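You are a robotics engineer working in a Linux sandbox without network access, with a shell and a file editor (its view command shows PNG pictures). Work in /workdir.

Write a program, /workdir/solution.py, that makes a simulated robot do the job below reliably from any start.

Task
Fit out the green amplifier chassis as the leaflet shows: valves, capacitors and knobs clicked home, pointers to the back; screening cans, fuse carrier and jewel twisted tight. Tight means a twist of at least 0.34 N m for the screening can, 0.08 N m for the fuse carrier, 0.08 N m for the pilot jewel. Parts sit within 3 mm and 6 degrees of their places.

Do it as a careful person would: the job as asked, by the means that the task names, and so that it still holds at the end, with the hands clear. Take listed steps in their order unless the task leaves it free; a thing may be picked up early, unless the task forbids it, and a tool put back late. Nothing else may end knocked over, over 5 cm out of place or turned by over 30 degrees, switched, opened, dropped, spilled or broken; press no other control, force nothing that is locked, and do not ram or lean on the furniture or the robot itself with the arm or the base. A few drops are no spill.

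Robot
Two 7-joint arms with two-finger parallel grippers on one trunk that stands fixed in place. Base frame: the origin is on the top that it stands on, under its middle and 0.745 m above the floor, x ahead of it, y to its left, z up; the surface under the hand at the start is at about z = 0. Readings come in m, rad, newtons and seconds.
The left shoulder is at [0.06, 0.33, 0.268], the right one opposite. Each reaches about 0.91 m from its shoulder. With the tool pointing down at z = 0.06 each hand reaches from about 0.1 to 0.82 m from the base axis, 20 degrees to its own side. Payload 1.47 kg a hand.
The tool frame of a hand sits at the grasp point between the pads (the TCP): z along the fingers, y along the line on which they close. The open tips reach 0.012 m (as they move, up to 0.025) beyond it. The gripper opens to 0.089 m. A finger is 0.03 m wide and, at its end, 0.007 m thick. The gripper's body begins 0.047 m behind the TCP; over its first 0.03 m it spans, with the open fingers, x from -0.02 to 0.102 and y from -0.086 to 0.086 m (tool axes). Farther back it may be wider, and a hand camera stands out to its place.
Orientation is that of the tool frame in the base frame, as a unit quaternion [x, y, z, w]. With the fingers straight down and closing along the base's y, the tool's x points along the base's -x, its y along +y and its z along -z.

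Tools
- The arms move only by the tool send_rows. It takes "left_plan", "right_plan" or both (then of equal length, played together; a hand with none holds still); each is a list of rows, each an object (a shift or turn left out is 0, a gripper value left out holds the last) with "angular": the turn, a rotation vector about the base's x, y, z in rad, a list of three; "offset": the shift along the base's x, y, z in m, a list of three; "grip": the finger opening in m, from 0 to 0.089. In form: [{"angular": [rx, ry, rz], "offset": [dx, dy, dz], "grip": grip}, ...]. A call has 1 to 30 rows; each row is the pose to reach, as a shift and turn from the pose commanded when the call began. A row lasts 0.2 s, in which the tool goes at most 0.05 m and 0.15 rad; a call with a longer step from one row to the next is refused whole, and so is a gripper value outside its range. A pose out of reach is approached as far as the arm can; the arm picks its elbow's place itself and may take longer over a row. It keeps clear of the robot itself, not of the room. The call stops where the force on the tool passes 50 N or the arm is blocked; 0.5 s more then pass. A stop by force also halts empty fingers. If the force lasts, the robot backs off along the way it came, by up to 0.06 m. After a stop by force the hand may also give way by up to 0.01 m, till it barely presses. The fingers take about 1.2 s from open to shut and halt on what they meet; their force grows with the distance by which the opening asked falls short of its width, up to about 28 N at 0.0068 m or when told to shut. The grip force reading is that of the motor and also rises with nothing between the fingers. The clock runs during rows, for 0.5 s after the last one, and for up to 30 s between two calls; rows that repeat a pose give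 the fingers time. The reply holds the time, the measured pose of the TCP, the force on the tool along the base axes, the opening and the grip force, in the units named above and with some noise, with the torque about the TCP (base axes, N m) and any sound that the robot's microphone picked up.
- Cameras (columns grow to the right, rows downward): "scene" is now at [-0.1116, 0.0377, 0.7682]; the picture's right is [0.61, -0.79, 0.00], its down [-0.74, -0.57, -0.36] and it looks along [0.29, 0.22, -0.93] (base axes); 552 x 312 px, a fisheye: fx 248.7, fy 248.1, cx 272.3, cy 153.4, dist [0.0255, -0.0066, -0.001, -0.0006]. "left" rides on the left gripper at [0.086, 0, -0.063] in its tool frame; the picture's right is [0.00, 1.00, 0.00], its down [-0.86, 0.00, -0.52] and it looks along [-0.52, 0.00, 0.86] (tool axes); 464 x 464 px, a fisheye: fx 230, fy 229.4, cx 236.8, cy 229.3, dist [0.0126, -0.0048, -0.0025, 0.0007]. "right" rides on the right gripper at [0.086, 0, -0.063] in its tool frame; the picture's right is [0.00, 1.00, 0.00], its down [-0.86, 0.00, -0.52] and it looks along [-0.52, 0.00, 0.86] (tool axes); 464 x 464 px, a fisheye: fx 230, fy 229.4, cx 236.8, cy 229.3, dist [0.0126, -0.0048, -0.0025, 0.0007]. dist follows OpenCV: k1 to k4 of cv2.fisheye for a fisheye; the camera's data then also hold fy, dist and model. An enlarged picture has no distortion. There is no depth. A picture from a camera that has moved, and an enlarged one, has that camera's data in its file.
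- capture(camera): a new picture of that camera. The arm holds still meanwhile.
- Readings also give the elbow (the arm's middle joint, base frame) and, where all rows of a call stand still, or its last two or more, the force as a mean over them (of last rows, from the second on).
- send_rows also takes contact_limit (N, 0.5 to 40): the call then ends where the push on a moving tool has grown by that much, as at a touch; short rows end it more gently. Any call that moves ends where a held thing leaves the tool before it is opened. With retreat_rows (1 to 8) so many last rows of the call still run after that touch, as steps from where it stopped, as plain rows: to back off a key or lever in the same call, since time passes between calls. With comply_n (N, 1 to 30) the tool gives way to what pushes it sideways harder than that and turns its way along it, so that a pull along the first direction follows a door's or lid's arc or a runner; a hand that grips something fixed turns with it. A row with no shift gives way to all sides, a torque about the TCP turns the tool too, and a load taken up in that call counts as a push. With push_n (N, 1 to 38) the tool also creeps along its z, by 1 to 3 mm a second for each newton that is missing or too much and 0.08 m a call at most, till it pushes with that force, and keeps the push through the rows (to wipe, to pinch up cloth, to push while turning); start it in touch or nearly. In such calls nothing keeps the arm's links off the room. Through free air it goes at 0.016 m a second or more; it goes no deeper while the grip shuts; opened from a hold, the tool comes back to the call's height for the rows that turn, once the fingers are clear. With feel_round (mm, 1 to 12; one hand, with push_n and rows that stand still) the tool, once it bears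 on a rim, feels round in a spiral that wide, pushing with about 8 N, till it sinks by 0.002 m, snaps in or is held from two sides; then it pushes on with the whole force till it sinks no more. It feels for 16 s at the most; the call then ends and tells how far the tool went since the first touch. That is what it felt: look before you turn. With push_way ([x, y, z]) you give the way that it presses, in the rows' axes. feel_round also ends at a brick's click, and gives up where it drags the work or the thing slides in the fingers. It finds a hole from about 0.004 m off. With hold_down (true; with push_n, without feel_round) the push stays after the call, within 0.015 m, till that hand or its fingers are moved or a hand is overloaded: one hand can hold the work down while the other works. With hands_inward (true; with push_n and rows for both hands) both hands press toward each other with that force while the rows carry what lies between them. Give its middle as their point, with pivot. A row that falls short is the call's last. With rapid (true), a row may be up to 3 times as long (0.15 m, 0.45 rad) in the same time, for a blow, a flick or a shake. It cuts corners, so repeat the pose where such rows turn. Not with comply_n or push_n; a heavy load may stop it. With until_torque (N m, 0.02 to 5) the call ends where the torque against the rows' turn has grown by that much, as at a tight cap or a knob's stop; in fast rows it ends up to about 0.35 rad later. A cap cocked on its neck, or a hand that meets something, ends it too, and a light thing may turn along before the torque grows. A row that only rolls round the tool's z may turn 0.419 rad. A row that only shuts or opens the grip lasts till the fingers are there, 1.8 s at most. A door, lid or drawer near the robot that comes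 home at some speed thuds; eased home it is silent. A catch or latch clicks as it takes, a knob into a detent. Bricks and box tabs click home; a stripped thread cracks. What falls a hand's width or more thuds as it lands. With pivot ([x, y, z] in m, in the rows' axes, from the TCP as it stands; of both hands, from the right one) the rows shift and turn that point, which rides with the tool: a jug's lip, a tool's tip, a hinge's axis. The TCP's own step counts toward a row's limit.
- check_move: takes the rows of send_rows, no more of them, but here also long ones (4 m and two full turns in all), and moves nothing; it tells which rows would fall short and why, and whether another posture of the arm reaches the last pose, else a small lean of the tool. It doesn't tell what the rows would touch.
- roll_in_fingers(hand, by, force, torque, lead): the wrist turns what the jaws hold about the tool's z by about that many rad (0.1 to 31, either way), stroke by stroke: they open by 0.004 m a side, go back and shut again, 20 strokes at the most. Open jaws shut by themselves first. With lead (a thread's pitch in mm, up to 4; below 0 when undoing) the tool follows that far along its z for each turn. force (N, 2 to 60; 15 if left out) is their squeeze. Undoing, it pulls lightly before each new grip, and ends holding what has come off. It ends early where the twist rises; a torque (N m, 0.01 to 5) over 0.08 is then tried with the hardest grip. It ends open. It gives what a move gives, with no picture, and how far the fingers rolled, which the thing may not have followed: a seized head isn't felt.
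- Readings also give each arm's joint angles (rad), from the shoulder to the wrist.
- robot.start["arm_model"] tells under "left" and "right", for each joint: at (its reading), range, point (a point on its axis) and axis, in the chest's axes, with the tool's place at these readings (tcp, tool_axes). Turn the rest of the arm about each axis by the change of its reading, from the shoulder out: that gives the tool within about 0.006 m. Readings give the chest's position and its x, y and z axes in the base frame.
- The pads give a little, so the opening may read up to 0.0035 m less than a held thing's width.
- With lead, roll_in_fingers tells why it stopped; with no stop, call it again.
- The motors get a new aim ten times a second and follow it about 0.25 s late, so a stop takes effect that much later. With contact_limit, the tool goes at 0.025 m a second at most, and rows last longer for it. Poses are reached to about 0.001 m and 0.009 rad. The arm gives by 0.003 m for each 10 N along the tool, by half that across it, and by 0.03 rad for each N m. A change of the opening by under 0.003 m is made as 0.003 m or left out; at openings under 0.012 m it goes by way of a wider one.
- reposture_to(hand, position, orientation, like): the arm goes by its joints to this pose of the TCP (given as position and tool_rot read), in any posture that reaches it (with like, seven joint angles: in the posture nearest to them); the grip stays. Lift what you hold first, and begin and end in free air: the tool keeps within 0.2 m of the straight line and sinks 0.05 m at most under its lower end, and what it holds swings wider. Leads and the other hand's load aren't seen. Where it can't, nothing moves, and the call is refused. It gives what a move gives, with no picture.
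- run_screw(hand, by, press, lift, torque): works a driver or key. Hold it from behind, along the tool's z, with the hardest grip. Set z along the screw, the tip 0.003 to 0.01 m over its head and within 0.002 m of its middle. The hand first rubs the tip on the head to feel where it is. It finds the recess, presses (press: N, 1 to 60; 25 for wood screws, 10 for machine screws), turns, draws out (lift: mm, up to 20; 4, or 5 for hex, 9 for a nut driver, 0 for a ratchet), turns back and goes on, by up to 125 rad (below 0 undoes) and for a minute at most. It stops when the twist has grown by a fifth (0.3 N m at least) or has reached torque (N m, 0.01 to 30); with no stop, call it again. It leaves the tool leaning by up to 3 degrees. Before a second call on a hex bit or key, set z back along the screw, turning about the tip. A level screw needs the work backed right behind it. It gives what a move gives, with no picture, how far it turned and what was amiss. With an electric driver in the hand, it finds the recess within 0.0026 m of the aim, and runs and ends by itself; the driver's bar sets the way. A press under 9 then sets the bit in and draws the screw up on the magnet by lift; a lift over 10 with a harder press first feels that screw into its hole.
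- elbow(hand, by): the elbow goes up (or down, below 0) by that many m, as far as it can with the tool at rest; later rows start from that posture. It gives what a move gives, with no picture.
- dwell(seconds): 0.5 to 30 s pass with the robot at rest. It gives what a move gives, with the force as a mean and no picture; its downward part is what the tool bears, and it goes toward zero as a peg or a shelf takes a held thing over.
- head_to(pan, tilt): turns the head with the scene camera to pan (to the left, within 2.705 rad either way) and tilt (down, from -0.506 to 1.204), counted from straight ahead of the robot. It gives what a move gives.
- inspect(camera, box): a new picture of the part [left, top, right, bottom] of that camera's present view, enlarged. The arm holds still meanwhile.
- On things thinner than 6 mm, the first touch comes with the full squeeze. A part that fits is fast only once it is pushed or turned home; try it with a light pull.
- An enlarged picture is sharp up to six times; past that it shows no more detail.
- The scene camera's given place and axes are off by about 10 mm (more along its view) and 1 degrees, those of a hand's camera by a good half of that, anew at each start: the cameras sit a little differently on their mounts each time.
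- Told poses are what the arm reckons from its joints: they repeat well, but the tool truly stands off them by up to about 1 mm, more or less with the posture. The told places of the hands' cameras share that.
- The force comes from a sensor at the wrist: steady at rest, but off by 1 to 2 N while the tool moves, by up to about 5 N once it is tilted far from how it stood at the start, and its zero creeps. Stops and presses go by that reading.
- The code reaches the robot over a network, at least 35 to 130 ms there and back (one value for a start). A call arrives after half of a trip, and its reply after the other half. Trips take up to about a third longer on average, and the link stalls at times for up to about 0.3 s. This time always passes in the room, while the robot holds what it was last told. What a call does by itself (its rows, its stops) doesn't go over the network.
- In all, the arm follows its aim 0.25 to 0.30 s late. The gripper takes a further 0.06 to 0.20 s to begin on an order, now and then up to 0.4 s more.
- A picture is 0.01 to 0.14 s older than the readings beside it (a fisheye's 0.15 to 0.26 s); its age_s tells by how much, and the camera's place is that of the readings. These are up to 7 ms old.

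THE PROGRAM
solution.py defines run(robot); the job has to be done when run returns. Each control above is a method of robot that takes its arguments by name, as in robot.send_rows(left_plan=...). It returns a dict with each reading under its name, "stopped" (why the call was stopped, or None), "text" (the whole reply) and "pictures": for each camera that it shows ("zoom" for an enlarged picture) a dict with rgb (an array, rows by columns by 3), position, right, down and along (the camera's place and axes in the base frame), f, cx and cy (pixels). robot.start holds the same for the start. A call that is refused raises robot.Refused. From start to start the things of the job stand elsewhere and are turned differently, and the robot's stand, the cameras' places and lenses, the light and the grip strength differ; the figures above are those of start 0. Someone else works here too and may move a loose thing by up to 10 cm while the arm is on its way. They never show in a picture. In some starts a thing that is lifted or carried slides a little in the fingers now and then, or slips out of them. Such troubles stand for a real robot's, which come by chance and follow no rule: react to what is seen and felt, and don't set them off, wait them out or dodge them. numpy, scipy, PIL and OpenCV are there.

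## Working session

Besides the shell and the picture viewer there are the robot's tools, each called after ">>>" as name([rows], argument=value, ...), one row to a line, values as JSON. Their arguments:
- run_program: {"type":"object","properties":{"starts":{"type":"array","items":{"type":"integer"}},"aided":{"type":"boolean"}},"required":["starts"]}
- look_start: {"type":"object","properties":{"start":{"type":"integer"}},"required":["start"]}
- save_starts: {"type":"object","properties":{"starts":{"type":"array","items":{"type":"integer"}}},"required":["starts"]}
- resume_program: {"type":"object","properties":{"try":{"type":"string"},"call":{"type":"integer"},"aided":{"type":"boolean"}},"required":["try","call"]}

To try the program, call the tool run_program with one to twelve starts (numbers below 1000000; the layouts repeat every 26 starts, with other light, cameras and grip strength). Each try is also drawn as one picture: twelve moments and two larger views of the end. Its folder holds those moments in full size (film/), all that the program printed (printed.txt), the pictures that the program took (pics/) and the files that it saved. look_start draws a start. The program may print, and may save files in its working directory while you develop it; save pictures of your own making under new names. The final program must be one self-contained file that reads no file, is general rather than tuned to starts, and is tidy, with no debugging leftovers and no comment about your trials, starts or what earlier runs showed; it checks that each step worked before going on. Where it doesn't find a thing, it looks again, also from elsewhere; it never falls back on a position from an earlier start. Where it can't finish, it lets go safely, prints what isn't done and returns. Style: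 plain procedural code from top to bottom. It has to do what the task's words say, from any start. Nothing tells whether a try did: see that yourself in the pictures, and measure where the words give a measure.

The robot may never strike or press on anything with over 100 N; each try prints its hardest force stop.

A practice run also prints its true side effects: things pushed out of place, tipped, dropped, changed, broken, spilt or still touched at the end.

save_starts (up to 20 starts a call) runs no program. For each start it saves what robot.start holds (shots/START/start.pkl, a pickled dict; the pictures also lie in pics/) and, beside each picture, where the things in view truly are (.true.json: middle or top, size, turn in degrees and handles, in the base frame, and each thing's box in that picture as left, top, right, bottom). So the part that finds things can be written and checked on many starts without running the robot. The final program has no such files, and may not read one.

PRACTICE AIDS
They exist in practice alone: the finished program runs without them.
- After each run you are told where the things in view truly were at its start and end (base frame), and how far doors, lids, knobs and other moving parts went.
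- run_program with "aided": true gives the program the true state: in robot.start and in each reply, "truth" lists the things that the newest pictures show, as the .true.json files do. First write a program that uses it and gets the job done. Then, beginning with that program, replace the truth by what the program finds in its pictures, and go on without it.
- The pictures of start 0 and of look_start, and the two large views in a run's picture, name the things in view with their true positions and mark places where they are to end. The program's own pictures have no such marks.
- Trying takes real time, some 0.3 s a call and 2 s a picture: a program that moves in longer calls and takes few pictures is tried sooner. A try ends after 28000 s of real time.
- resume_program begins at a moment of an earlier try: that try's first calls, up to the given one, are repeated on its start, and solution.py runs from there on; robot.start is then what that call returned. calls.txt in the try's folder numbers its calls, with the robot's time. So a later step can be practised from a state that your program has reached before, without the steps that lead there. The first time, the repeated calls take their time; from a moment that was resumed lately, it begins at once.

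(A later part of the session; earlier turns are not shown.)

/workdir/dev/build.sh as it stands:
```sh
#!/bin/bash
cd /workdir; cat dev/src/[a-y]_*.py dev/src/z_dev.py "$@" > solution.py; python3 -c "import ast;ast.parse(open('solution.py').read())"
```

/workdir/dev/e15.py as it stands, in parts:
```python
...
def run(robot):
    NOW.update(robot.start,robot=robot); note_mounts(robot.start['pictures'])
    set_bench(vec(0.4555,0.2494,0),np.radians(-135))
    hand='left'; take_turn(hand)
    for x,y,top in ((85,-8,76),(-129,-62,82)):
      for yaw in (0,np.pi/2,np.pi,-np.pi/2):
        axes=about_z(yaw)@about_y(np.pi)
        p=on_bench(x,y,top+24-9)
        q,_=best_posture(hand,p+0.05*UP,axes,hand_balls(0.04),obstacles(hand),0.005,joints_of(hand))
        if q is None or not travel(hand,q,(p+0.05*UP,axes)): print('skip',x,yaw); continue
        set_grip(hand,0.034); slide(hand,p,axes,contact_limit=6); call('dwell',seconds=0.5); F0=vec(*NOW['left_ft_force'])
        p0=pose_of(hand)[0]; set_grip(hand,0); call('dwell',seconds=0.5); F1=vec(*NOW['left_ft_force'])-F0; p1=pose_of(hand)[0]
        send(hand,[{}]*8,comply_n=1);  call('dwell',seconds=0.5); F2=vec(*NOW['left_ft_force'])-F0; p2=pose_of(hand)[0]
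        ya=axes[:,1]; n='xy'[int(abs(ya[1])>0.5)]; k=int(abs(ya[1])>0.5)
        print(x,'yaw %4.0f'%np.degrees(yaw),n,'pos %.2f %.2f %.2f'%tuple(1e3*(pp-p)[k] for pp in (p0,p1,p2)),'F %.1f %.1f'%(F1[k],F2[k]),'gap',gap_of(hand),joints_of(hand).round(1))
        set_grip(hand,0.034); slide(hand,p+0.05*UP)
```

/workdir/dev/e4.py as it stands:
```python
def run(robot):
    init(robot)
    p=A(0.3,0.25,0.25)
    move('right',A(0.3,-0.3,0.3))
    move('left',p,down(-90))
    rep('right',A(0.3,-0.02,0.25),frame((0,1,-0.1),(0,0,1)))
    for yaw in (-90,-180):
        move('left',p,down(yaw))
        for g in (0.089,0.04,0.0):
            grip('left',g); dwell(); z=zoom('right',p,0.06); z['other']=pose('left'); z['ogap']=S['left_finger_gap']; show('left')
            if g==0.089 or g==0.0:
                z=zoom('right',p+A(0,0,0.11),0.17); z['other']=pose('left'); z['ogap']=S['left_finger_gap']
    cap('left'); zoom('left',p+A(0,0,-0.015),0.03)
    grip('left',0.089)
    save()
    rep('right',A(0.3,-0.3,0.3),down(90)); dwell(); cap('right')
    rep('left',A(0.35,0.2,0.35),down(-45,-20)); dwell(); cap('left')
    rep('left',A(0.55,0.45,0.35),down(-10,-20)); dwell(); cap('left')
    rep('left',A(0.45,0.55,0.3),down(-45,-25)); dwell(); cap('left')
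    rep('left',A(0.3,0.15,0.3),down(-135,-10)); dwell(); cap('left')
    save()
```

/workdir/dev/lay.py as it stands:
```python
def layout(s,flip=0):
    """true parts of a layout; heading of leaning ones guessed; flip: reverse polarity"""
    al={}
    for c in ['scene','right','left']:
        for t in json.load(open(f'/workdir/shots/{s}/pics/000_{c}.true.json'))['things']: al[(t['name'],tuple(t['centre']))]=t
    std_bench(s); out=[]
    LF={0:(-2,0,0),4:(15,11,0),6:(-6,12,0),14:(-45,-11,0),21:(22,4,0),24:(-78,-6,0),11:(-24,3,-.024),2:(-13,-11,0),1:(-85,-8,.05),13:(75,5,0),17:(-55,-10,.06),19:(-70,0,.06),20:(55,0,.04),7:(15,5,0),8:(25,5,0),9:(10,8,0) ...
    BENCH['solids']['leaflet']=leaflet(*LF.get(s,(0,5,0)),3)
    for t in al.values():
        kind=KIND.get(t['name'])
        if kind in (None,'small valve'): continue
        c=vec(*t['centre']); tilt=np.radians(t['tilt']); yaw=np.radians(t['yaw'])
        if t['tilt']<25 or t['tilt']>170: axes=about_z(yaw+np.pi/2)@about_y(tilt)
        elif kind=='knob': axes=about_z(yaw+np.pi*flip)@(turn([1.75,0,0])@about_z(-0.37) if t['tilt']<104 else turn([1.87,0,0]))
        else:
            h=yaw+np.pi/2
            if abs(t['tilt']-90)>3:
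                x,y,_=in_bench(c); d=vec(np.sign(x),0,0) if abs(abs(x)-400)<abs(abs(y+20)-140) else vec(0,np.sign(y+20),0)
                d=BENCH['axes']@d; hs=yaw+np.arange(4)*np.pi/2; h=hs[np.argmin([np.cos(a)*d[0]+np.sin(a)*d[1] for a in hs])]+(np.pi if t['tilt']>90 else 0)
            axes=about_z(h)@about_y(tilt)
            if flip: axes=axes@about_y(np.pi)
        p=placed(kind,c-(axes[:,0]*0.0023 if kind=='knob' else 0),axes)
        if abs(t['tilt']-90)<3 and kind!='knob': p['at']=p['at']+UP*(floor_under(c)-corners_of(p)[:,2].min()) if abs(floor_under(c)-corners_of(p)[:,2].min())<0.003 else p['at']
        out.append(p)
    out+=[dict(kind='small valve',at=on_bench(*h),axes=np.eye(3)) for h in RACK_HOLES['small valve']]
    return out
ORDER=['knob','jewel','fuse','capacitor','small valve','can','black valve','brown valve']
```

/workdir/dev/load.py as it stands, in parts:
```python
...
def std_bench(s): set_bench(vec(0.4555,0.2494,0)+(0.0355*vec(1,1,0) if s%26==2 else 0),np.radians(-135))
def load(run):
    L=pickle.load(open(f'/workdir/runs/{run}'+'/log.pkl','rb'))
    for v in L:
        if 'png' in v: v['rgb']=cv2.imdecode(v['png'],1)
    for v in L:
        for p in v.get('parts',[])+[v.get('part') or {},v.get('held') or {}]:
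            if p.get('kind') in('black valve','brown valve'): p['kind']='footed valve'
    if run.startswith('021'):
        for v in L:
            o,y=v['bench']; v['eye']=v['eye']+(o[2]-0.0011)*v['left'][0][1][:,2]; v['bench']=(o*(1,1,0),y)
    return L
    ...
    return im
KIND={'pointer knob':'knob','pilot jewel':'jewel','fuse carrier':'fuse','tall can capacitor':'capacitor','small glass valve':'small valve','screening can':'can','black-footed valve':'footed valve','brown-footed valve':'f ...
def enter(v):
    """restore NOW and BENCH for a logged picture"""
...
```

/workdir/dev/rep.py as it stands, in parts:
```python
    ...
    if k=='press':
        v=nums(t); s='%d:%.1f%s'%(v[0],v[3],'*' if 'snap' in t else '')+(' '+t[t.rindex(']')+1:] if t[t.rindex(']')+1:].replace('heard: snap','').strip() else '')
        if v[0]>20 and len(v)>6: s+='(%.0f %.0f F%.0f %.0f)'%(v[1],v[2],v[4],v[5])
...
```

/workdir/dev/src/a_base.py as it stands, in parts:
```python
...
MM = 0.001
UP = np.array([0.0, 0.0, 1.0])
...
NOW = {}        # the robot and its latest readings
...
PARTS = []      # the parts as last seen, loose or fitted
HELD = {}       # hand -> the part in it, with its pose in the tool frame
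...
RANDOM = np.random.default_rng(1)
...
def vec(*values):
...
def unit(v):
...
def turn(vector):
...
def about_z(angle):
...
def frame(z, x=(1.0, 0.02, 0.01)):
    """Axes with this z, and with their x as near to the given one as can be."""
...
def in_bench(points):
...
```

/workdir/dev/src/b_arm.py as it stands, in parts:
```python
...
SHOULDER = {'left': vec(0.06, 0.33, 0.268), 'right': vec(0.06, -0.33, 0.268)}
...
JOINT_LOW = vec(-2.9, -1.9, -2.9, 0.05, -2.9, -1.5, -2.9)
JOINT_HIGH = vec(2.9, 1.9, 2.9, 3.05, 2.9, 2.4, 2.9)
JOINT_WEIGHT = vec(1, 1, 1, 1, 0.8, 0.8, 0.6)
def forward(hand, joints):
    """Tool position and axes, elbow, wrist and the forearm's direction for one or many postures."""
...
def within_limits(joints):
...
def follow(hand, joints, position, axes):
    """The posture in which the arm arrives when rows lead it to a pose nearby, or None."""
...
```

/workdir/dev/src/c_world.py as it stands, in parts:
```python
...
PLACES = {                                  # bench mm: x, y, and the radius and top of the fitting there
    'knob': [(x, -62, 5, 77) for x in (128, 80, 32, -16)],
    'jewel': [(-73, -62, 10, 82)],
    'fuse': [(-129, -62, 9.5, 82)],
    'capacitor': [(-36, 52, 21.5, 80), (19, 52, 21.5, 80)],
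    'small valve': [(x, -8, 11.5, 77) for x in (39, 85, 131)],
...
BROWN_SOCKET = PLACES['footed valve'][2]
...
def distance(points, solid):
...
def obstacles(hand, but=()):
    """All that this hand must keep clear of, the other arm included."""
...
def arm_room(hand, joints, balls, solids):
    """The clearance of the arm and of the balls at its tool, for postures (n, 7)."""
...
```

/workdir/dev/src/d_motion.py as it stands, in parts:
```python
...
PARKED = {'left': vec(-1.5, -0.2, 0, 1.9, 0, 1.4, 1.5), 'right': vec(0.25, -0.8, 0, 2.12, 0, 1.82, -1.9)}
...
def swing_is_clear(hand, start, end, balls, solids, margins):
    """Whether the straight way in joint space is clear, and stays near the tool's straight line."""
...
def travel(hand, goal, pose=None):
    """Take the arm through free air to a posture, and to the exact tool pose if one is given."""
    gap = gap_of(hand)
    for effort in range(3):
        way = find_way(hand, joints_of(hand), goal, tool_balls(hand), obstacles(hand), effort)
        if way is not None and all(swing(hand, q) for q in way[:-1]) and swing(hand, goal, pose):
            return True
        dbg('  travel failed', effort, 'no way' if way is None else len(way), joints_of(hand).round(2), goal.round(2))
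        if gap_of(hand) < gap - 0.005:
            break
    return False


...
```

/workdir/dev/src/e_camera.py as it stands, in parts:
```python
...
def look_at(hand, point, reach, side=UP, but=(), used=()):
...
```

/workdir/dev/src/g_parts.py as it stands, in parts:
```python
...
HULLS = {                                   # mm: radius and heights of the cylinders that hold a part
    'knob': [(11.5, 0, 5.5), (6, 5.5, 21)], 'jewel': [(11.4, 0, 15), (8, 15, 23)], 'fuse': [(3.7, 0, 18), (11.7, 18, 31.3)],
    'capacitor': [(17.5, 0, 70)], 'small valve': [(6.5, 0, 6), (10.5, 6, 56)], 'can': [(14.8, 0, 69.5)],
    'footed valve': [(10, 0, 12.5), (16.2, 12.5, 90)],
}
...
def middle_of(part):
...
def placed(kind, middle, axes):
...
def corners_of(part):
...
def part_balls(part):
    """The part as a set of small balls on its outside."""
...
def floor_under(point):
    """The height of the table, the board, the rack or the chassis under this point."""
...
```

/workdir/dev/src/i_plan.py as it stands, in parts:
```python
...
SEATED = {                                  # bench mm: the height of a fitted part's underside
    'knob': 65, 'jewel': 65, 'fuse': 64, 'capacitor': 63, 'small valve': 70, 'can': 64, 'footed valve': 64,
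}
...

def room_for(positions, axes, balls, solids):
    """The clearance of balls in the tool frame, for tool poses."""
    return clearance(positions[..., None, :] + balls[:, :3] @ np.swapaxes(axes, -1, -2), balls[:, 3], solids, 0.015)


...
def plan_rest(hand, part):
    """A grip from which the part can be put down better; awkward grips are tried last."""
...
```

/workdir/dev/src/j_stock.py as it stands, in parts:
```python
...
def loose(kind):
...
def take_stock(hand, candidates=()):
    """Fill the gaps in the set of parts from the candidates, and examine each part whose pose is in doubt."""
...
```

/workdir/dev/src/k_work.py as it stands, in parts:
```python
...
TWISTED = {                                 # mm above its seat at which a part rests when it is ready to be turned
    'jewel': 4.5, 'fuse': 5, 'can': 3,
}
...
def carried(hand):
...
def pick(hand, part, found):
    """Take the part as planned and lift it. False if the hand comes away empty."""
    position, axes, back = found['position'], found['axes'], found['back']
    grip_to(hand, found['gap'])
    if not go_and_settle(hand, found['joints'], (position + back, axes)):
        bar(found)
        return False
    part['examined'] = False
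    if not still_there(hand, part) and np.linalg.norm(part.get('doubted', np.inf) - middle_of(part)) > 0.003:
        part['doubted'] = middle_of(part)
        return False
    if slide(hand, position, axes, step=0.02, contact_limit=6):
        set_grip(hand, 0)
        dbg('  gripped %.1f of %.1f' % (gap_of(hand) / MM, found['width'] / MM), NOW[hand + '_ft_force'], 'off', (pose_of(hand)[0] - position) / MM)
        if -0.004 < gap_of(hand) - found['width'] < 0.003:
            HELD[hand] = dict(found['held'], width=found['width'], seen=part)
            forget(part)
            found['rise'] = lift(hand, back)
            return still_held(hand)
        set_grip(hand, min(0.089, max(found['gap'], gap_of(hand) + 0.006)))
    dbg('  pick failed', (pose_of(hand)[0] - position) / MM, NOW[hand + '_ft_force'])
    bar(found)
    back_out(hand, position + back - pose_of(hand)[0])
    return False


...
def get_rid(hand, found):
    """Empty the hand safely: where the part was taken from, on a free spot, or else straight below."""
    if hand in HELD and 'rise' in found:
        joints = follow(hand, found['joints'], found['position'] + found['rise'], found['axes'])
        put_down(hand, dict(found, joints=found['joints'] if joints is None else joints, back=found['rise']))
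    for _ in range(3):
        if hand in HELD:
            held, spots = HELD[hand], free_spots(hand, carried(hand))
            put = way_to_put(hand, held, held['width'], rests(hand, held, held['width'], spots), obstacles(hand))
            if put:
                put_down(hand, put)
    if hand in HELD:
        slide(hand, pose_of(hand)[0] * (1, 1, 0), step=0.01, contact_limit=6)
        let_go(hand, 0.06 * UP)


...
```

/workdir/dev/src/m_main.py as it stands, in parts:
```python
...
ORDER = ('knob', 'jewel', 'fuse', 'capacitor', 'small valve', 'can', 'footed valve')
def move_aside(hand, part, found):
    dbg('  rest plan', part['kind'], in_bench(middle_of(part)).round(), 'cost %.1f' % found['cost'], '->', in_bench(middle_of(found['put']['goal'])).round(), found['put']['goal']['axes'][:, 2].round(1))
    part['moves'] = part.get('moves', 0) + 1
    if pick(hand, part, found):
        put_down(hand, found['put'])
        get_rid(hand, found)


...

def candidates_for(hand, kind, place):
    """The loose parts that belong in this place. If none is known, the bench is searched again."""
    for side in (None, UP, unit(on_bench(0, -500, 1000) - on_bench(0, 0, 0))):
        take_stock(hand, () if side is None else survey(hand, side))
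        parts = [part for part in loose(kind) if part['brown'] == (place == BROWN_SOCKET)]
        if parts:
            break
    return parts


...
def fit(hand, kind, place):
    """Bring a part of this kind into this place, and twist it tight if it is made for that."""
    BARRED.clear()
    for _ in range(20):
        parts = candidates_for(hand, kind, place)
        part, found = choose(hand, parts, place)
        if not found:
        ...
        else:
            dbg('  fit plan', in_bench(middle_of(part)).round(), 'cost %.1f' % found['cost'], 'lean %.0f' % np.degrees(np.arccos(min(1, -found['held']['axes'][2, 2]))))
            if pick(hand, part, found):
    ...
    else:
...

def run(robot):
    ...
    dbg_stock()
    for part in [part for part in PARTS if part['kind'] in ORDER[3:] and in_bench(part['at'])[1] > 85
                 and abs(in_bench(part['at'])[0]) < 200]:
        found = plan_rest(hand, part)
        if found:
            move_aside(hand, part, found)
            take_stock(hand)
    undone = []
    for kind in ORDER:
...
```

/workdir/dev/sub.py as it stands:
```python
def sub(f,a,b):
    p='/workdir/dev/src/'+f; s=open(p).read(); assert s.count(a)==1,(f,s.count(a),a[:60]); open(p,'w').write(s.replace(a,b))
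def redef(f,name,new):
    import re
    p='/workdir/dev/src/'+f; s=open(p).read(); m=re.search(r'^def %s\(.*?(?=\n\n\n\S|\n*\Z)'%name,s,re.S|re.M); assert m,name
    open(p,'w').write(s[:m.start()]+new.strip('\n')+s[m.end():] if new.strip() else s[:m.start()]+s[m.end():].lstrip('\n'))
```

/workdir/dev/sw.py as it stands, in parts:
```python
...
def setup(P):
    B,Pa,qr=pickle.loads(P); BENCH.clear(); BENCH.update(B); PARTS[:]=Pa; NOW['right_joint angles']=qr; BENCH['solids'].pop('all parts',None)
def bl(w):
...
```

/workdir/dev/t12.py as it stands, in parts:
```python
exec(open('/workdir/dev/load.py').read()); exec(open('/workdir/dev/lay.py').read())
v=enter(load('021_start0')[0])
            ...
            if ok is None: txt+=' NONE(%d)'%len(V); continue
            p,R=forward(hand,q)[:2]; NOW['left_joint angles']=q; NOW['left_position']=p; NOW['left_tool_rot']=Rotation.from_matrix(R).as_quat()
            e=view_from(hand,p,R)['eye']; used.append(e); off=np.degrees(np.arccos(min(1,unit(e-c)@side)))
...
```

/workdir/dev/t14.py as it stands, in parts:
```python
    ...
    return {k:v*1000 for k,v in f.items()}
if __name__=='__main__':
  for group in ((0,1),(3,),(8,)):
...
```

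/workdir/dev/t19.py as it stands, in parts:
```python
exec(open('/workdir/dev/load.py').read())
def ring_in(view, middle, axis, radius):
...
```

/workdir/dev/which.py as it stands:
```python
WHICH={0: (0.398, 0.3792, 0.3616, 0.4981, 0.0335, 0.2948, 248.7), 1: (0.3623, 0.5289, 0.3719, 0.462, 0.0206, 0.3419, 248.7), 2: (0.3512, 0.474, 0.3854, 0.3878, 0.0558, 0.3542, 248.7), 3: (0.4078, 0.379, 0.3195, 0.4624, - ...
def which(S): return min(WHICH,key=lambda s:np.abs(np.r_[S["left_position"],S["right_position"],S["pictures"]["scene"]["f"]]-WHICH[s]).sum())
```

```bash
cd /workdir; python3 - <<'EOF'
s=open('/workdir/dev/lay.py').read()
s=s.replace("ORDER=['knob','jewel','fuse','capacitor','small valve','can','black valve','brown valve']","").replace("        out.append(p)\n","        out.append(dict(p,brown='brown' in t['name']))\n")
open('/workdir/dev/lay.py','w').write(s)
EOF
cat > dev/mock.py <<'EOF'
"""kinematic stand-in for the robot: tests planning and travel over the layouts"""
exec(open('/workdir/dev/load.py').read()); exec(open('/workdir/dev/lay.py').read())
v=enter(load('022_start0')[0]); M={}; OUT=[]
class Robot:
    class Refused(Exception): pass
    def reply(s,stopped=None,text=''):
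        p,R=forward('left',M['q'])[:2]
        return {'left_joint angles':M['q'],'left_position':p,'left_tool_rot':Rotation.from_matrix(R).as_quat(),'left_finger_gap':M['gap'],'stopped':stopped,'text':text,'left_ft_force':[0,0,0],'left_torque':[0,0,0]}
    def dwell(s,seconds): return s.reply()
    def roll_in_fingers(s,**k): M['gap']+=0.008; return s.reply(text='twist')
    def reposture_to(s,hand,position,like,orientation):
        q=follow(hand,np.array(like),np.array(position),Rotation.from_quat(orientation).as_matrix())
        if q is None: OUT.append('ref'); raise s.Refused()
        M['q']=q; M['n']+=1; return s.reply()
    def send_rows(s,left_plan,push_n=None,until_torque=None,**k):
        p,R=forward('left',M['q'])[:2]
        if until_torque: return s.reply('torque')
        if push_n:
            h=HELD['left']; d=carried('left')['at'][2]-(SEATED[h['kind']]+TWISTED.get(h['kind'],0))*MM; left_plan=[{'offset':[0,0,-min(d,0.02)]}]
        for r in left_plan:
            if 'grip' in r: M['gap']=r['grip'] or M['width']
            else:
                q=follow('left',M['q'],p+r.get('offset',0),turn(r.get('angular',[0,0,0]))@R)
                if q is None: OUT.append('short'); break
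                M['q']=q
        return s.reply(text='heard: snap' if push_n and d<0.02 and h['kind'] not in TWISTED else '')
_pick=pick
def pick(hand,part,found): M['width']=found['width']; return _pick(hand,part,found)
_gfa=grip_from_above
def grip_from_above(hand,part,*a):
    M['width']=2*max(r for r,_,_ in HULLS[part['kind']])*MM; ok=_gfa(hand,part,*a)
    if not ok: OUT.append('NOTWIST')
    return ok
close_view=lambda *a:None
def examine(hand,part):
    if not look_at(hand,middle_of(part),0.19,UP,[part]): OUT.append('NOLOOK')
    a=part['axes']
    if part.get('moves'):
        if a[2,2]>0.5: part.update(axes=frame(UP,a[:,0]),at=vec(*part['at'][:2],floor_under(part['at'])))
    part.update(examined=True,sure=True,real=True); part.setdefault('brown',False); return True
survey=lambda *a:[]
def dbg(*a):
    t=' '.join(map(str,a)).strip()
    if t.startswith('fit plan'): OUT.append('F%s'%t.split()[-1])
    elif t.startswith('rest plan'): OUT.append('r')
    elif t.startswith(('travel','pick failed','NO PLAN','INSERT','FAILED')): OUT.append('<'+' '.join(t.split())[:150 if VERB else 24]+'>')
def dbg_step(kind,place): OUT.append('|'+kind[:2])
VERB=0
def scatter(rng):
    """the other worker: shift parts by up to 10 cm onto level ground"""
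    for p in PARTS:
        if p['kind']=='small valve' or p['axes'][2,2]>0.9 and p['kind']=='footed valve' or rng.random()>0.35: continue
        for _ in range(30):
            a=rng.uniform(0,6.3); m=middle_of(p)+rng.uniform(0.03,0.1)*vec(np.cos(a),np.sin(a),0)
            ax=p['axes'] if p['kind']=='knob' or abs(p['axes'][2,2])>0.9 else frame(p['axes'][:,2]*(1,1,0))
            n=placed(p['kind'],m,about_z(rng.uniform(-0.5,0.5))@ax); F={floor_under(c) for c in corners_of(n)}
            if len(F)>1 or max(F)>0.02: continue
            n['at']=n['at']+UP*(max(F)-corners_of(n)[:,2].min()); b=part_balls(n)
            if min(distance(b[:,:3],s).min() for s in obstacles('left',[p,'board','label']))>0.008: p.update(n); break
def play(s,flip,seed=None):
    PARTS[:]=layout(s,flip); HELD.clear(); OUT.clear(); t0=time.time(); hand='left'
    M.update(q=vec(-0.9,-0.5,0.5,2.08,0.28,1.55,2.7),gap=0.088,n=0); NOW['robot']=Robot(); NOW.update(NOW['robot'].reply()); NOW['right_joint angles']=PARKED['right']
    if seed is not None: scatter(np.random.default_rng(seed))
    for p in PARTS: p.update(examined=True,sure=True,real=True); p.setdefault('brown',False)
    clear_the_back(hand)
    for kind in ORDER:
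        for place in PLACES[kind]:
            dbg_step(kind,place)
            if [p for p in loose(kind) if p['brown']==(place==BROWN_SOCKET)] and not fit(hand,kind,place): OUT.append('!!FAILED %s'%[(in_bench(middle_of(p)).round(),p['axes'][:,2].round(1)) for p in loose(kind)])
    print(s,flip,seed,'%.0fs'%(time.time()-t0),M['n'],''.join(OUT),flush=True)
if __name__=='__main__':
    for a in sys.argv[1:]: play(*map(int,a.split(',')))
EOF
python3 - <<'EOF'
exec(open('/workdir/dev/sub.py').read())
sub('m_main.py','''    for part in [part for part in PARTS if part['kind'] in ORDER[3:] and in_bench(part['at'])[1] > 85
                 and abs(in_bench(part['at'])[0]) < 200]:
        found = plan_rest(hand, part)
        if found:
            move_aside(hand, part, found)
            take_stock(hand)
''','''    clear_the_back(hand)
''')
sub('m_main.py','''def candidates_for(''','''def clear_the_back(hand):
    """Fetch the tall parts from behind the chassis, before fitted ones stand in the way."""
    for part in [part for part in PARTS if part['kind'] in ORDER[3:]]:
        for _ in range(3):
            x, y, _ = in_bench(middle_of(part))
            found = y > 85 and abs(x) < 200 and any(part is other for other in PARTS) and plan_rest(hand, part)
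            if found:
                move_aside(hand, part, found)
                take_stock(hand)


def candidates_for(''')
EOF
dev/build.sh; export OMP_NUM_THREADS=1; (python3 dev/mock.py 1,0 2,0 > dev/o0.txt 2>&1 & python3 dev/mock.py 3,0 21,0 > dev/o1.txt 2>&1; wait); cat dev/o0.txt dev/o1.txt
```

```text
1 0 None 14s 90 |knF0|knF0|knF7|knr<travel failed 0 no way [><travel failed 1 no way [><travel failed 0 no way [>F0|je|furF60|caF30|carF52|smF0|smF0|smF0|caF52|caF45|carF60|foF45|foF60|foF52
2 0 None 20s 97 |knF0|knF0|knF0|knr<travel failed 0 no way [>F0|je|furF60|caF45|caF52|smF0|smF0|smF0|caF45|caF60|carF60short<pick failed [-12.843 12.>F60shortshort|foF0|foF45|forF60
3 0 None 16s 89 r|knF0|knF0|knF8|knF0|je|fuF60|caF60|car<travel failed 0 no way [>F60|smF0|smF0|smF0|caF60|caF45|caF45|foF0|foF60|forF52
21 0 None 237s 78 r<travel failed 0 no way [><travel failed 1 no way [><travel failed 0 no way [><travel failed 1 no way [>|knF0|knF0|knF0|knF8|je|furF45|car<travel failed 0 no way [><travel failed 1 no way [><travel failed 2 no way [>rF60<travel failed 0 no way [>|car<travel failed 0 no way [><travel failed 0 no way [><travel failed 1 no way [><travel failed 2 no way [><travel failed 0 no way [><travel failed 1 no way [><travel failed 2 no way [><travel failed 0 no way [><travel failed 1 no way [><travel failed 2 no way [><travel failed 0 no way [><travel failed 1 no way [><travel failed 2 no way [><travel failed 0 no way [><travel failed 1 no way [><travel failed 2 no way [>NOLOOKF0<travel failed 0 no way [><travel failed 1 no way [><travel failed 2 no way [>F0<travel failed 0 no way [><travel failed 1 no way [><travel failed 2 no way [>F0<travel failed 0 no way [><travel failed 1 no way [><travel failed 2 no way [>F0<travel failed 0 no way [><travel failed 1 no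 way [><travel failed 2 no way [>F0<travel failed 0 no way [><travel failed 1 no way [><travel failed 2 no way [>F0<travel failed 0 no way [><travel failed 1 no way [><travel failed 2 no way [>F0<travel failed 0 no way [><travel failed 1 no way [><travel failed 2 no way [>F0<travel failed 0 no way [><travel failed 1 no way [><travel failed 2 no way [>F0<travel failed 0 no way [><travel failed 1 no way [><travel failed 2 no way [>F0<travel failed 0 no way [><travel failed 1 no way [><travel failed 2 no way [>F0<travel failed 0 no way [><travel failed 1 no way [><travel failed 2 no way [>F7<travel failed 0 no way [><travel failed 1 no way [><travel failed 2 no way [>F7<travel failed 0 no way [><travel failed 1 no way [><travel failed 2 no way [>F7<travel failed 0 no way [><travel failed 1 no way [><travel failed 2 no way [>F7<travel failed 0 no way [><travel failed 1 no way [><travel failed 2 no way [>F7<travel failed 0 no way [><travel failed 1 no way [><travel failed 2 no way [>F7<travel failed 0 no way [><travel failed 1 no way [><travel failed 2 no way [>F8<travel failed 0 no way [><travel failed 1 no way [><travel failed 2 no way [>F8<travel failed 0 no way [><travel failed 1 no way [><travel failed 2 no way [>!!FAILED [(array([260.,  70.,  47.]), array([0., 0., 1.]))]|smF0<travel failed 0 no way [><travel failed 1 no way [><travel failed 2 no way [>F0<travel failed 0 no way [><travel failed 1 no way [><travel failed 2 no way [>F0<travel failed 0 no way [><travel failed 1 no way [><travel failed 2 no way [>F0<travel failed 0 no way [><travel failed 1 no way [><travel failed 2 no way [>F0<travel failed 0 no way [><travel failed 1 no way [><travel failed 2 no way [>F0<travel failed 0 no way [><travel failed 1 no way [><travel failed 2 no way [>F0<travel failed 0 no way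 [><travel failed 1 no way [><travel failed 2 no way [>F0<travel failed 0 no way [><travel failed 1 no way [><travel failed 2 no way [>F0<travel failed 0 no way [><travel failed 1 no way [><travel failed 2 no way [>F0<travel failed 0 no way [><travel failed 1 no way [><travel failed 2 no way [>F0<travel failed 0 no way [><travel failed 1 no way [><travel failed 2 no way [>F0<travel failed 0 no way [><travel failed 1 no way [><travel failed 2 no way [>F0<travel failed 0 no way [><travel failed 1 no way [><travel failed 2 no way [>F0<travel failed 0 no way [><travel failed 1 no way [><travel failed 2 no way [>F0<travel failed 0 no way [><travel failed 1 no way [><travel failed 2 no way [>F0<travel failed 0 no way [><travel failed 1 no way [><travel failed 2 no way [>F0<travel failed 0 no way [><travel failed 1 no way [><travel failed 2 no way [>F0<travel failed 0 no way [><travel failed 1 no way [><travel failed 2 no way [>F0<travel failed 0 no way [><travel failed 1 no way [><travel failed 2 no way [>F0<travel failed 0 no way [><travel failed 1 no way [><travel failed 2 no way [>!!FAILED [(array([-224.,  -75.,   49.]), array([0., 0., 1.])), (array([-223.,   -5.,   49.]), array([0., 0., 1.])), (array([-224.,   65.,   49.]), array([0., 0., 1.]))]|smF0<travel failed 0 no way [><travel failed 1 no way [><travel failed 2 no way [>F0<travel failed 0 no way [><travel failed 1 no way [><travel failed 2 no way [>F0<travel failed 0 no way [><travel failed 1 no way [><travel failed 2 no way [>F0<travel failed 0 no way [><travel failed 1 no way [><travel failed 2 no way [>F0<travel failed 0 no way [><travel failed 1 no way [><travel failed 2 no way [>F0<travel failed 0 no way [><travel failed 1 no way [><travel failed 2 no way [>F0<travel failed 0 no way [><travel failed 1 no way [><travel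 failed 2 no way [>F0<travel failed 0 no way [><travel failed 1 no way [><travel failed 2 no way [>F0<travel failed 0 no way [><travel failed 1 no way [><travel failed 2 no way [>F0<travel failed 0 no way [><travel failed 1 no way [><travel failed 2 no way [>F0<travel failed 0 no way [><travel failed 1 no way [><travel failed 2 no way [>F0<travel failed 0 no way [><travel failed 1 no way [><travel failed 2 no way [>F0<travel failed 0 no way [><travel failed 1 no way [><travel failed 2 no way [>F0<travel failed 0 no way [><travel failed 1 no way [><travel failed 2 no way [>F0<travel failed 0 no way [><travel failed 1 no way [><travel failed 2 no way [>F0<travel failed 0 no way [><travel failed 1 no way [><travel failed 2 no way [>F0<travel failed 0 no way [><travel failed 1 no way [><travel failed 2 no way [>F0<travel failed 0 no way [><travel failed 1 no way [><travel failed 2 no way [>F0<travel failed 0 no way [><travel failed 1 no way [><travel failed 2 no way [>F0<travel failed 0 no way [><travel failed 1 no way [><travel failed 2 no way [>!!FAILED [(array([-224.,  -75.,   49.]), array([0., 0., 1.])), (array([-223.,   -5.,   49.]), array([0., 0., 1.])), (array([-224.,   65.,   49.]), array([0., 0., 1.]))]|smF0<travel failed 0 no way [><travel failed 1 no way [><travel failed 2 no way [>F0<travel failed 0 no way [><travel failed 1 no way [><travel failed 2 no way [>F0<travel failed 0 no way [><travel failed 1 no way [><travel failed 2 no way [>F0<travel failed 0 no way [><travel failed 1 no way [><travel failed 2 no way [>F0<travel failed 0 no way [><travel failed 1 no way [><travel failed 2 no way [>F0<travel failed 0 no way [><travel failed 1 no way [><travel failed 2 no way [>F0<travel failed 0 no way [><travel failed 1 no way [><travel failed 2 no way [>F0<travel failed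 0 no way [><travel failed 1 no way [><travel failed 2 no way [>F0<travel failed 0 no way [><travel failed 1 no way [><travel failed 2 no way [>F0<travel failed 0 no way [><travel failed 1 no way [><travel failed 2 no way [>F0<travel failed 0 no way [><travel failed 1 no way [><travel failed 2 no way [>F0<travel failed 0 no way [><travel failed 1 no way [><travel failed 2 no way [>F0<travel failed 0 no way [><travel failed 1 no way [><travel failed 2 no way [>F0<travel failed 0 no way [><travel failed 1 no way [><travel failed 2 no way [>F0<travel failed 0 no way [><travel failed 1 no way [><travel failed 2 no way [>F0<travel failed 0 no way [><travel failed 1 no way [><travel failed 2 no way [>F0<travel failed 0 no way [><travel failed 1 no way [><travel failed 2 no way [>F0<travel failed 0 no way [><travel failed 1 no way [><travel failed 2 no way [>F0<travel failed 0 no way [><travel failed 1 no way [><travel failed 2 no way [>F0<travel failed 0 no way [><travel failed 1 no way [><travel failed 2 no way [>!!FAILED [(array([-224.,  -75.,   49.]), array([0., 0., 1.])), (array([-223.,   -5.,   49.]), array([0., 0., 1.])), (array([-224.,   65.,   49.]), array([0., 0., 1.]))]|caF0<travel failed 0 no way [><travel failed 1 no way [><travel failed 2 no way [>F0<travel failed 0 no way [><travel failed 1 no way [><travel failed 2 no way [>F0<travel failed 0 no way [><travel failed 1 no way [><travel failed 2 no way [>F0<travel failed 0 no way [><travel failed 1 no way [><travel failed 2 no way [>F0<travel failed 0 no way [><travel failed 1 no way [><travel failed 2 no way [>F0<travel failed 0 no way [><travel failed 1 no way [><travel failed 2 no way [>F0<travel failed 0 no way [><travel failed 1 no way [><travel failed 2 no way [>F0<travel failed 0 no way [><travel failed 1 no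 way [><travel failed 2 no way [>F0<travel failed 0 no way [><travel failed 1 no way [><travel failed 2 no way [>F7<travel failed 0 no way [><travel failed 1 no way [><travel failed 2 no way [>F7<travel failed 0 no way [><travel failed 1 no way [><travel failed 2 no way [>F7<travel failed 0 no way [><travel failed 1 no way [><travel failed 2 no way [>F7<travel failed 0 no way [><travel failed 1 no way [><travel failed 2 no way [>F7<travel failed 0 no way [><travel failed 1 no way [><travel failed 2 no way [>F7<travel failed 0 no way [><travel failed 1 no way [><travel failed 2 no way [>F7<travel failed 0 no way [><travel failed 1 no way [><travel failed 2 no way [>F8<travel failed 0 no way [><travel failed 1 no way [><travel failed 2 no way [>F8<travel failed 0 no way [><travel failed 1 no way [><travel failed 2 no way [>F8<travel failed 0 no way [><travel failed 1 no way [><travel failed 2 no way [>F8<travel failed 0 no way [><travel failed 1 no way [><travel failed 2 no way [>!!FAILED [(array([421.,  78.,  21.]), array([0.8, 0.5, 0.2])), (array([ 160., -141.,   27.]), array([ 0.9, -0.4, -0. ])), (array([-160., -270.,   35.]), array([0., 0., 1.]))]|caF0<travel failed 0 no way [><travel failed 1 no way [><travel failed 2 no way [>F0<travel failed 0 no way [><travel failed 1 no way [><travel failed 2 no way [>F0<travel failed 0 no way [><travel failed 1 no way [><travel failed 2 no way [>F0<travel failed 0 no way [><travel failed 1 no way [><travel failed 2 no way [>F0<travel failed 0 no way [><travel failed 1 no way [><travel failed 2 no way [>F0<travel failed 0 no way [><travel failed 1 no way [><travel failed 2 no way [>F0<travel failed 0 no way [><travel failed 1 no way [><travel failed 2 no way [>F0<travel failed 0 no way [><travel failed 1 no way [><travel failed 2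 no way [>F0<travel failed 0 no way [><travel failed 1 no way [><travel failed 2 no way [>F7<travel failed 0 no way [><travel failed 1 no way [><travel failed 2 no way [>F7<travel failed 0 no way [><travel failed 1 no way [><travel failed 2 no way [>F7<travel failed 0 no way [><travel failed 1 no way [><travel failed 2 no way [>F7<travel failed 0 no way [><travel failed 1 no way [><travel failed 2 no way [>F7<travel failed 0 no way [><travel failed 1 no way [><travel failed 2 no way [>F7<travel failed 0 no way [><travel failed 1 no way [><travel failed 2 no way [>F0<travel failed 0 no way [><travel failed 1 no way [><travel failed 2 no way [>F8<travel failed 0 no way [><travel failed 1 no way [><travel failed 2 no way [>F8<travel failed 0 no way [><travel failed 1 no way [><travel failed 2 no way [>F8<travel failed 0 no way [><travel failed 1 no way [><travel failed 2 no way [>F8<travel failed 0 no way [><travel failed 1 no way [><travel failed 2 no way [>!!FAILED [(array([421.,  78.,  21.]), array([0.8, 0.5, 0.2])), (array([ 160., -141.,   27.]), array([ 0.9, -0.4, -0. ])), (array([-160., -270.,   35.]), array([0., 0., 1.]))]|caF0<travel failed 0 no way [><travel failed 1 no way [><travel failed 2 no way [>F0<travel failed 0 no way [><travel failed 1 no way [><travel failed 2 no way [>F0<travel failed 0 no way [><travel failed 1 no way [><travel failed 2 no way [>F0<travel failed 0 no way [><travel failed 1 no way [><travel failed 2 no way [>F0<travel failed 0 no way [><travel failed 1 no way [><travel failed 2 no way [>F0<travel failed 0 no way [><travel failed 1 no way [><travel failed 2 no way [>F0<travel failed 0 no way [><travel failed 1 no way [><travel failed 2 no way [>F0<travel failed 0 no way [><travel failed 1 no way [><travel failed 2 no way [>F0<travel failed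 0 no way [><travel failed 1 no way [><travel failed 2 no way [>F7<travel failed 0 no way [><travel failed 1 no way [><travel failed 2 no way [>F7<travel failed 0 no way [><travel failed 1 no way [><travel failed 2 no way [>F7<travel failed 0 no way [><travel failed 1 no way [><travel failed 2 no way [>F7<travel failed 0 no way [><travel failed 1 no way [><travel failed 2 no way [>F7<travel failed 0 no way [><travel failed 1 no way [><travel failed 2 no way [>F7<travel failed 0 no way [><travel failed 1 no way [>|foF60|forF60|foF0
```

```bash
cd /workdir; python3 - <<'EOF'
s=open('/workdir/dev/mock.py').read()
s=s.replace("""OUT.append('<'+' '.join(t.split())[:150 if VERB else 24]+'>')""","""
        OUT.append('<t%s>'%t.split()[2] if t.startswith('travel') else '<'+' '.join(t.split())[:12]+'>')
        if len(OUT)>150: raise TimeoutError""")
s=s.replace("""    for a in sys.argv[1:]: play(*map(int,a.split(',')))""","""    for a in sys.argv[1:]:
        try: play(*map(int,a.split(',')))
        except TimeoutError: print(a,'STUCK',''.join(OUT)[:300],flush=True)
        pickle.dump(WAYS,open('/workdir/dev/ways_%s.pkl'%sys.argv[1],'wb'))""")
s=s.replace("VERB=0\n","""WAYS=[]
_fw=find_way
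def find_way(hand,start,goal,balls,solids,effort):
    w=_fw(hand,start,goal,balls,solids,effort)
    if w is None and effort==0 and not(WAYS and np.allclose(WAYS[-1][0],start)): WAYS.append((start,goal,balls,solids))
    return w
""")
open('/workdir/dev/mock.py','w').write(s)
EOF
export OMP_NUM_THREADS=1; (python3 dev/mock.py 1,0 2,0 4,1 10,0 5,1 6,0 7,1 > dev/o0.txt 2>&1 & python3 dev/mock.py 3,0 21,0 9,1 11,0 12,1 > dev/o1.txt 2>&1; wait); cut -c1-330 dev/o0.txt dev/o1.txt
python3 - <<'EOF'
exec(open('/workdir/dev/load.py').read())
for f in glob.glob('/workdir/dev/ways_*.pkl'):
    for a,b,balls,S in pickle.load(open(f,'rb')): print(a.round(1),b.round(1),(arm_room('left',np.array([a,b]),balls,S)*1000).round(),len(balls)>70)
EOF
```

```text
1 0 None 14s 90 |knF0|knF0|knF7|knr<t0><t1><t0>F0|je|furF60|caF30|carF52|smF0|smF0|smF0|caF52|caF45|carF60|foF45|foF60|foF52
2 0 None 20s 97 |knF0|knF0|knF0|knr<t0>F0|je|furF60|caF45|caF52|smF0|smF0|smF0|caF45|caF60|carF60short<pick failed >F60shortshort|foF0|foF45|forF60
4 1 None 23s 94 r|knF0|knF0|knF0|knF0|je|fuF52|caF52|caF52|smF0|smF0|smF0|caF45|carF45|carF60|foF60|foF60|forF60
10 0 None 20s 105 r|knF0|knF0|knF8|knrrF0|je|fur<t0><t1><t2>rF60|caF0|caF53|smF0|smF0|smF0|caF60|car<t0>F52|carF60|foF0|foF60|forF60
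5 1 None 21s 136 r|knF0|knF0|knrF15<t0>|knr<t0><t0><t1><t2>rrshortF0|je|furF60|caF60|carshortrF52|smF0|smF0|smF0|caF60|caF45|caF45<t0><t0>|foF60|forF60|forF52
6 0 None 16s 106 r|knF0|knF0|knF8|knrF0|je|furF60|caF38|car<t0><t1>rF52|smF0|smF0|smF0|caF60|caF45|caF45|foF45|foF60|forF60
7 1 None 17s 90 r|knF0|knF0|knF7|knrF0|je|fuF52|caF38|carF52|smF0|smF0|smF0|caF45|carF53|carF60|foF0|foF60|foF60
3 0 None 16s 89 r|knF0|knF0|knF8|knF0|je|fuF60|caF60|car<t0>F60|smF0|smF0|smF0|caF60|caF45|caF45|foF0|foF60|forF52
21,0 STUCK r<t0><t1><t0><t1>|knF0|knF0|knF0|knF8|je|furF45|car<t0><t1><t2>rF60<t0>|car<t0><t0><t1><t2><t0><t1><t2><t0><t1><t2><t0><t1><t2><t0><t1><t2>NOLOOKF0<t0><t1><t2>F0<t0><t1><t2>F0<t0><t1><t2>F0<t0><t1><t2>F0<t0><t1><t2>F0<t0><t1><t2>F0<t0><t1><t2>F0<t0><t1><t2>F0<t0><t1><t2>F0<t0><t1><t2>F0<t0><t1><t2>F
9 1 None 16s 100 r|knF0|knF0|knF8|knrF0|je|fuF60|caF38|carF52|smF0|smF0|smF0|caF45|caF60|caF60|foF45|forF52|forF60
11 0 None 18s 115 r|knF0|knF0|knF0|knF0|je|fuF60<t0><t1><t2><INSERT FAILE><t0>r<t0><t1><t2>rF60|carshortF60|carF52|smF0|smF0|smF0|caF60|caF45<t0>|carF60|foF45|foF52|forF52short<pick failed >F45
12 1 None 15s 84 |knF0|knF0|knF0|knF15|je|fuF45|caF0|caF45|smF0|smF0|smF0|caF45|carF60|carF60|foF60|foF52|forF60
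[-0.2  1.3  0.6  0.6 -0.2  1.1 -2.6] [ 0.9  0.1  0.4  2.4 -0.1  0.6 -0.1] [11. 31.] True
[-0.9 -0.5  0.5  2.1  0.3  1.6  2.7] [ 0.7  0.7  0.4  1.6 -0.8  1.6 -0. ] [40. 25.] False
[ 0.7  0.6  0.4  1.6 -0.8  1.6 -0.1] [ 0.7  0.6 -0.5  2.9  1.2 -0.8  0.4] [15. 30.] True
[ 0.   1.1 -0.2  0.8 -0.4  1.2 -1.6] [ 1.4  0.9 -0.3  1.4 -0.2  1.8  2.7] [40. 30.] True
[ 0.4  0.3  0.5  2.  -0.1  1.  -2.7] [ 2.8  0.4 -1.5  2.9  0.3 -0.1  0.7] [40. 12.] False
[ 0.   1.1 -0.2  0.8 -0.4  1.2 -1.6] [ 1.4  0.9 -0.4  1.5 -0.2  1.8  2.6] [40. 30.] True
[ 1.4  0.9 -0.4  1.5 -0.2  1.8  2.6] [ 0.7 -0.1  0.5  2.4 -0.1  0.9  1.7] [ 4. 40.] False
[ 1.3 -0.2  0.7  2.8  2.4 -0.7 -1.2] [-0.4  0.2 -0.2  2.4  1.3  1.2  0.6] [19. 12.] True
[ 1.3 -0.1  0.7  2.8  2.4 -0.7 -1.2] [ 0.6 -0.5  0.3  2.7  0.3  1.  -2.4] [21. 40.] False
[ 0.6 -0.5  0.3  2.7  0.3  1.  -2.4] [ 1.1 -0.2  0.8  2.9  2.5 -0.3 -1.3] [40.  6.] False
[ 0.7  0.7  0.4  1.6  0.1  1.6 -2.6] [ 1.  -0.3 -0.1  2.6 -0.9  1.2 -1. ] [11. 18.] True
[-0.1 -0.2  0.3  2.6 -0.   0.9  2.6] [ 0.8  1.   0.6  1.2 -0.1  1.9 -2.6] [20. 15.] False
[ 0.7  0.9  0.6  1.4 -0.1  1.9 -2.6] [0.8 0.3 0.3 2.2 0.4 0.9 0.8] [13. 24.] True
[-0.  -0.2  0.1  2.6  0.   0.8 -0.7] [ 1.   0.6  0.3  1.7 -0.7  1.4 -0.6] [20.  8.] False
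[ 0.3 -0.2 -0.3  2.6 -0.1  0.8 -0.7] [ 2.8  0.6 -0.   2.7  2.1 -1.   0.2] [22. 22.] False
[ 0.2 -0.3  0.1  2.4  0.   1.   1.8] [-0.3 -0.6  1.3  2.8 -2.4 -0.8  2. ] [38. 16.] False
[1.3 0.2 0.1 2.1 0.  1.1 0.2] [ 0.2 -0.1  0.   2.5 -0.1  1.  -0.4] [21. 18.] True
[ 0.2 -0.1  0.   2.5 -0.1  1.  -0.4] [ 1.4 -0.5  0.6  2.9 -0.2  1.  -0.9] [17. 15.] False
[ 1.4 -0.5  0.7  2.9 -0.2  1.  -0.9] [ 0.7  0.3  0.3  2.4  0.9  0.9 -2.4] [15. 31.] True
[ 0.4 -0.3 -0.1  2.5 -0.   1.  -1. ] [ 1.1  0.1  0.6  2.8  2.2 -0.9 -0.2] [37.  9.] False
[ 1.1  0.1  0.6  2.8  2.2 -1.  -0.2] [ 0.  -0.3  0.9  2.4 -0.5  1.3 -0.9] [ 9. 18.] True
[-0.3  1.2  0.2  0.5 -0.2  1.3 -2.7] [1.3 0.4 0.1 2.  0.  1.1 0.2] [40. 30.] True
```

```bash
cd /workdir; python3 - <<'EOF'
exec(open('/workdir/dev/sub.py').read())
redef('d_motion.py','find_way','''
def handy_postures(hand, start, goal):
    """Postures that are likely to help on the way: lifted off both ends, and upright in between."""
    found = []
    for joints in (start, goal):
        position, axes = forward(hand, joints)[:2]
        inward = unit(SHOULDER[hand] - position) * (1, 1, 0)
        for shift in (0.07 * UP, 0.16 * UP, 0.1 * UP + 0.08 * inward, 0.1 * UP - 0.1 * inward, -0.1 * axes[:, 2]):
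            found.append(follow(hand, joints, position + shift, axes))
    for share in (0, 0.25, 0.5, 0.75, 1):
        q = start + share * (goal - start)
        found += [vec(q[0] + q[2], lean, 0, bend, 0, np.pi - lean - bend, q[6])
                  for lean, bend in ((-0.1, 2.0), (-0.4, 2.1), (0.2, 1.6))]
        found += list(q + (0, -0.2, 0, -0.2, 0, 0, 0) + 0.4 * RANDOM.standard_normal((6, 7)))
    return [q for q in found if q is not None and within_limits(q)]


def explore(hand, start, goal, balls, solids):
    """Postures that link two ends by short, clear swings, found by growing a random tree from each."""
    trees = [[(q, arm_room(hand, q[None], balls, solids)[0], [q])] for q in (start, goal)]

    def grow(tree, target):
        near, margin, way = min(tree, key=lambda node: (((node[0] - target) * JOINT_WEIGHT) ** 2).sum())
        while np.abs(target - near).max() > 1e-6:
            q = near + (target - near) * min(1, 0.3 / np.abs(target - near).max())
            room = arm_room(hand, q[None], balls, solids)[0]
            x, y, z = in_bench(forward(hand, q)[0])
            if (room < min(0.012, margin) or y < -350 or abs(x) > 600 or z > 600
                    or not swing_is_clear(hand, near, q, balls, solids, (margin, room))):
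                return near, way, False
            near, margin, way = q, room, way + [q]
            tree.append((near, margin, way))
        return near, way, True

    for k in range(600):
        one, other = trees[k % 2], trees[1 - k % 2]
        target = one[RANDOM.integers(len(one))][0] + 0.5 * RANDOM.standard_normal(7)
        tip, way, _ = grow(one, target.clip(JOINT_LOW + 0.02, JOINT_HIGH - 0.02))
        _, rest, met = grow(other, tip)
        if met:
            return way[1:] + rest[1:-1]
    return []


def shortest_way(hand, nodes, balls, solids, least):
    """The shortest chain of clear swings from the first posture to the second, by way of those of the
    others that have the least room; or None."""
    nodes = np.array(nodes)
    room = arm_room(hand, nodes, balls, solids)
    keep = np.r_[True, True, room[2:] > least]
    nodes, room = nodes[keep], room[keep]
    change = np.abs(nodes[:, None] - nodes) * JOINT_WEIGHT
    cost, checked = change.max(-1) + 0.15 * change.sum(-1) + 0.6, set()
    for _ in range(250 if least > 0 else 2000):
        total, before = dijkstra(cost, indices=1, return_predecessors=True)
        if not np.isfinite(total[0]):
            break
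        way = [0]
        while way[-1] != 1:
            way.append(before[way[-1]])
        for a, b in zip(way, way[1:]):
            if (a, b) not in checked and not swing_is_clear(hand, nodes[a], nodes[b], balls, solids, room[[a, b]]):
                cost[a, b] = cost[b, a] = 0
                break
            checked.add((a, b))
        else:
            return list(nodes[way[1:]])
    return None


def find_way(hand, start, goal, balls, solids):
    """Postures to pass through on the way to the goal, the goal being the last; None if there is no way."""
    return (shortest_way(hand, [start, goal] + handy_postures(hand, start, goal), balls, solids, 0.012)
            or shortest_way(hand, [start, goal] + explore(hand, start, goal, balls, solids), balls, solids, -1))
''')
sub('d_motion.py',"obstacles(hand), effort)","obstacles(hand))")
s=open('/workdir/dev/mock.py').read()
s=s.replace("solids,effort):","solids):").replace("balls,solids,effort)","balls,solids)").replace(" and effort==0","")
open('/workdir/dev/mock.py','w').write(s)
EOF
cat dev/ways_*.pkl > /dev/null; mkdir -p dev/oldways; mv dev/ways_*.pkl dev/oldways/; OMP_NUM_THREADS=1 python3 - <<'EOF'
exec(open('/workdir/dev/load.py').read()); std_bench(0); out=[]
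for f in glob.glob('/workdir/dev/oldways/ways_*.pkl'):
    for a,b,balls,S in pickle.load(open(f,'rb')):
        t=time.time(); w=find_way('left',a,b,balls,S); out.append('%s/%.1fs'%(w and len(w),time.time()-t))
print(out)
EOF
```

```text
['3/0.1s', '2/0.3s', '8/1.4s', '3/0.8s', '3/0.3s', '3/0.6s', 'None/1.9s', '3/1.8s', '3/0.1s', '2/0.2s', '3/0.2s', '4/0.5s', '2/0.0s', '3/0.2s', '4/0.5s', '3/0.1s', '3/0.2s', '3/0.3s', '5/0.5s', '2/0.0s', '4/0.3s', '2/0.8s']
```

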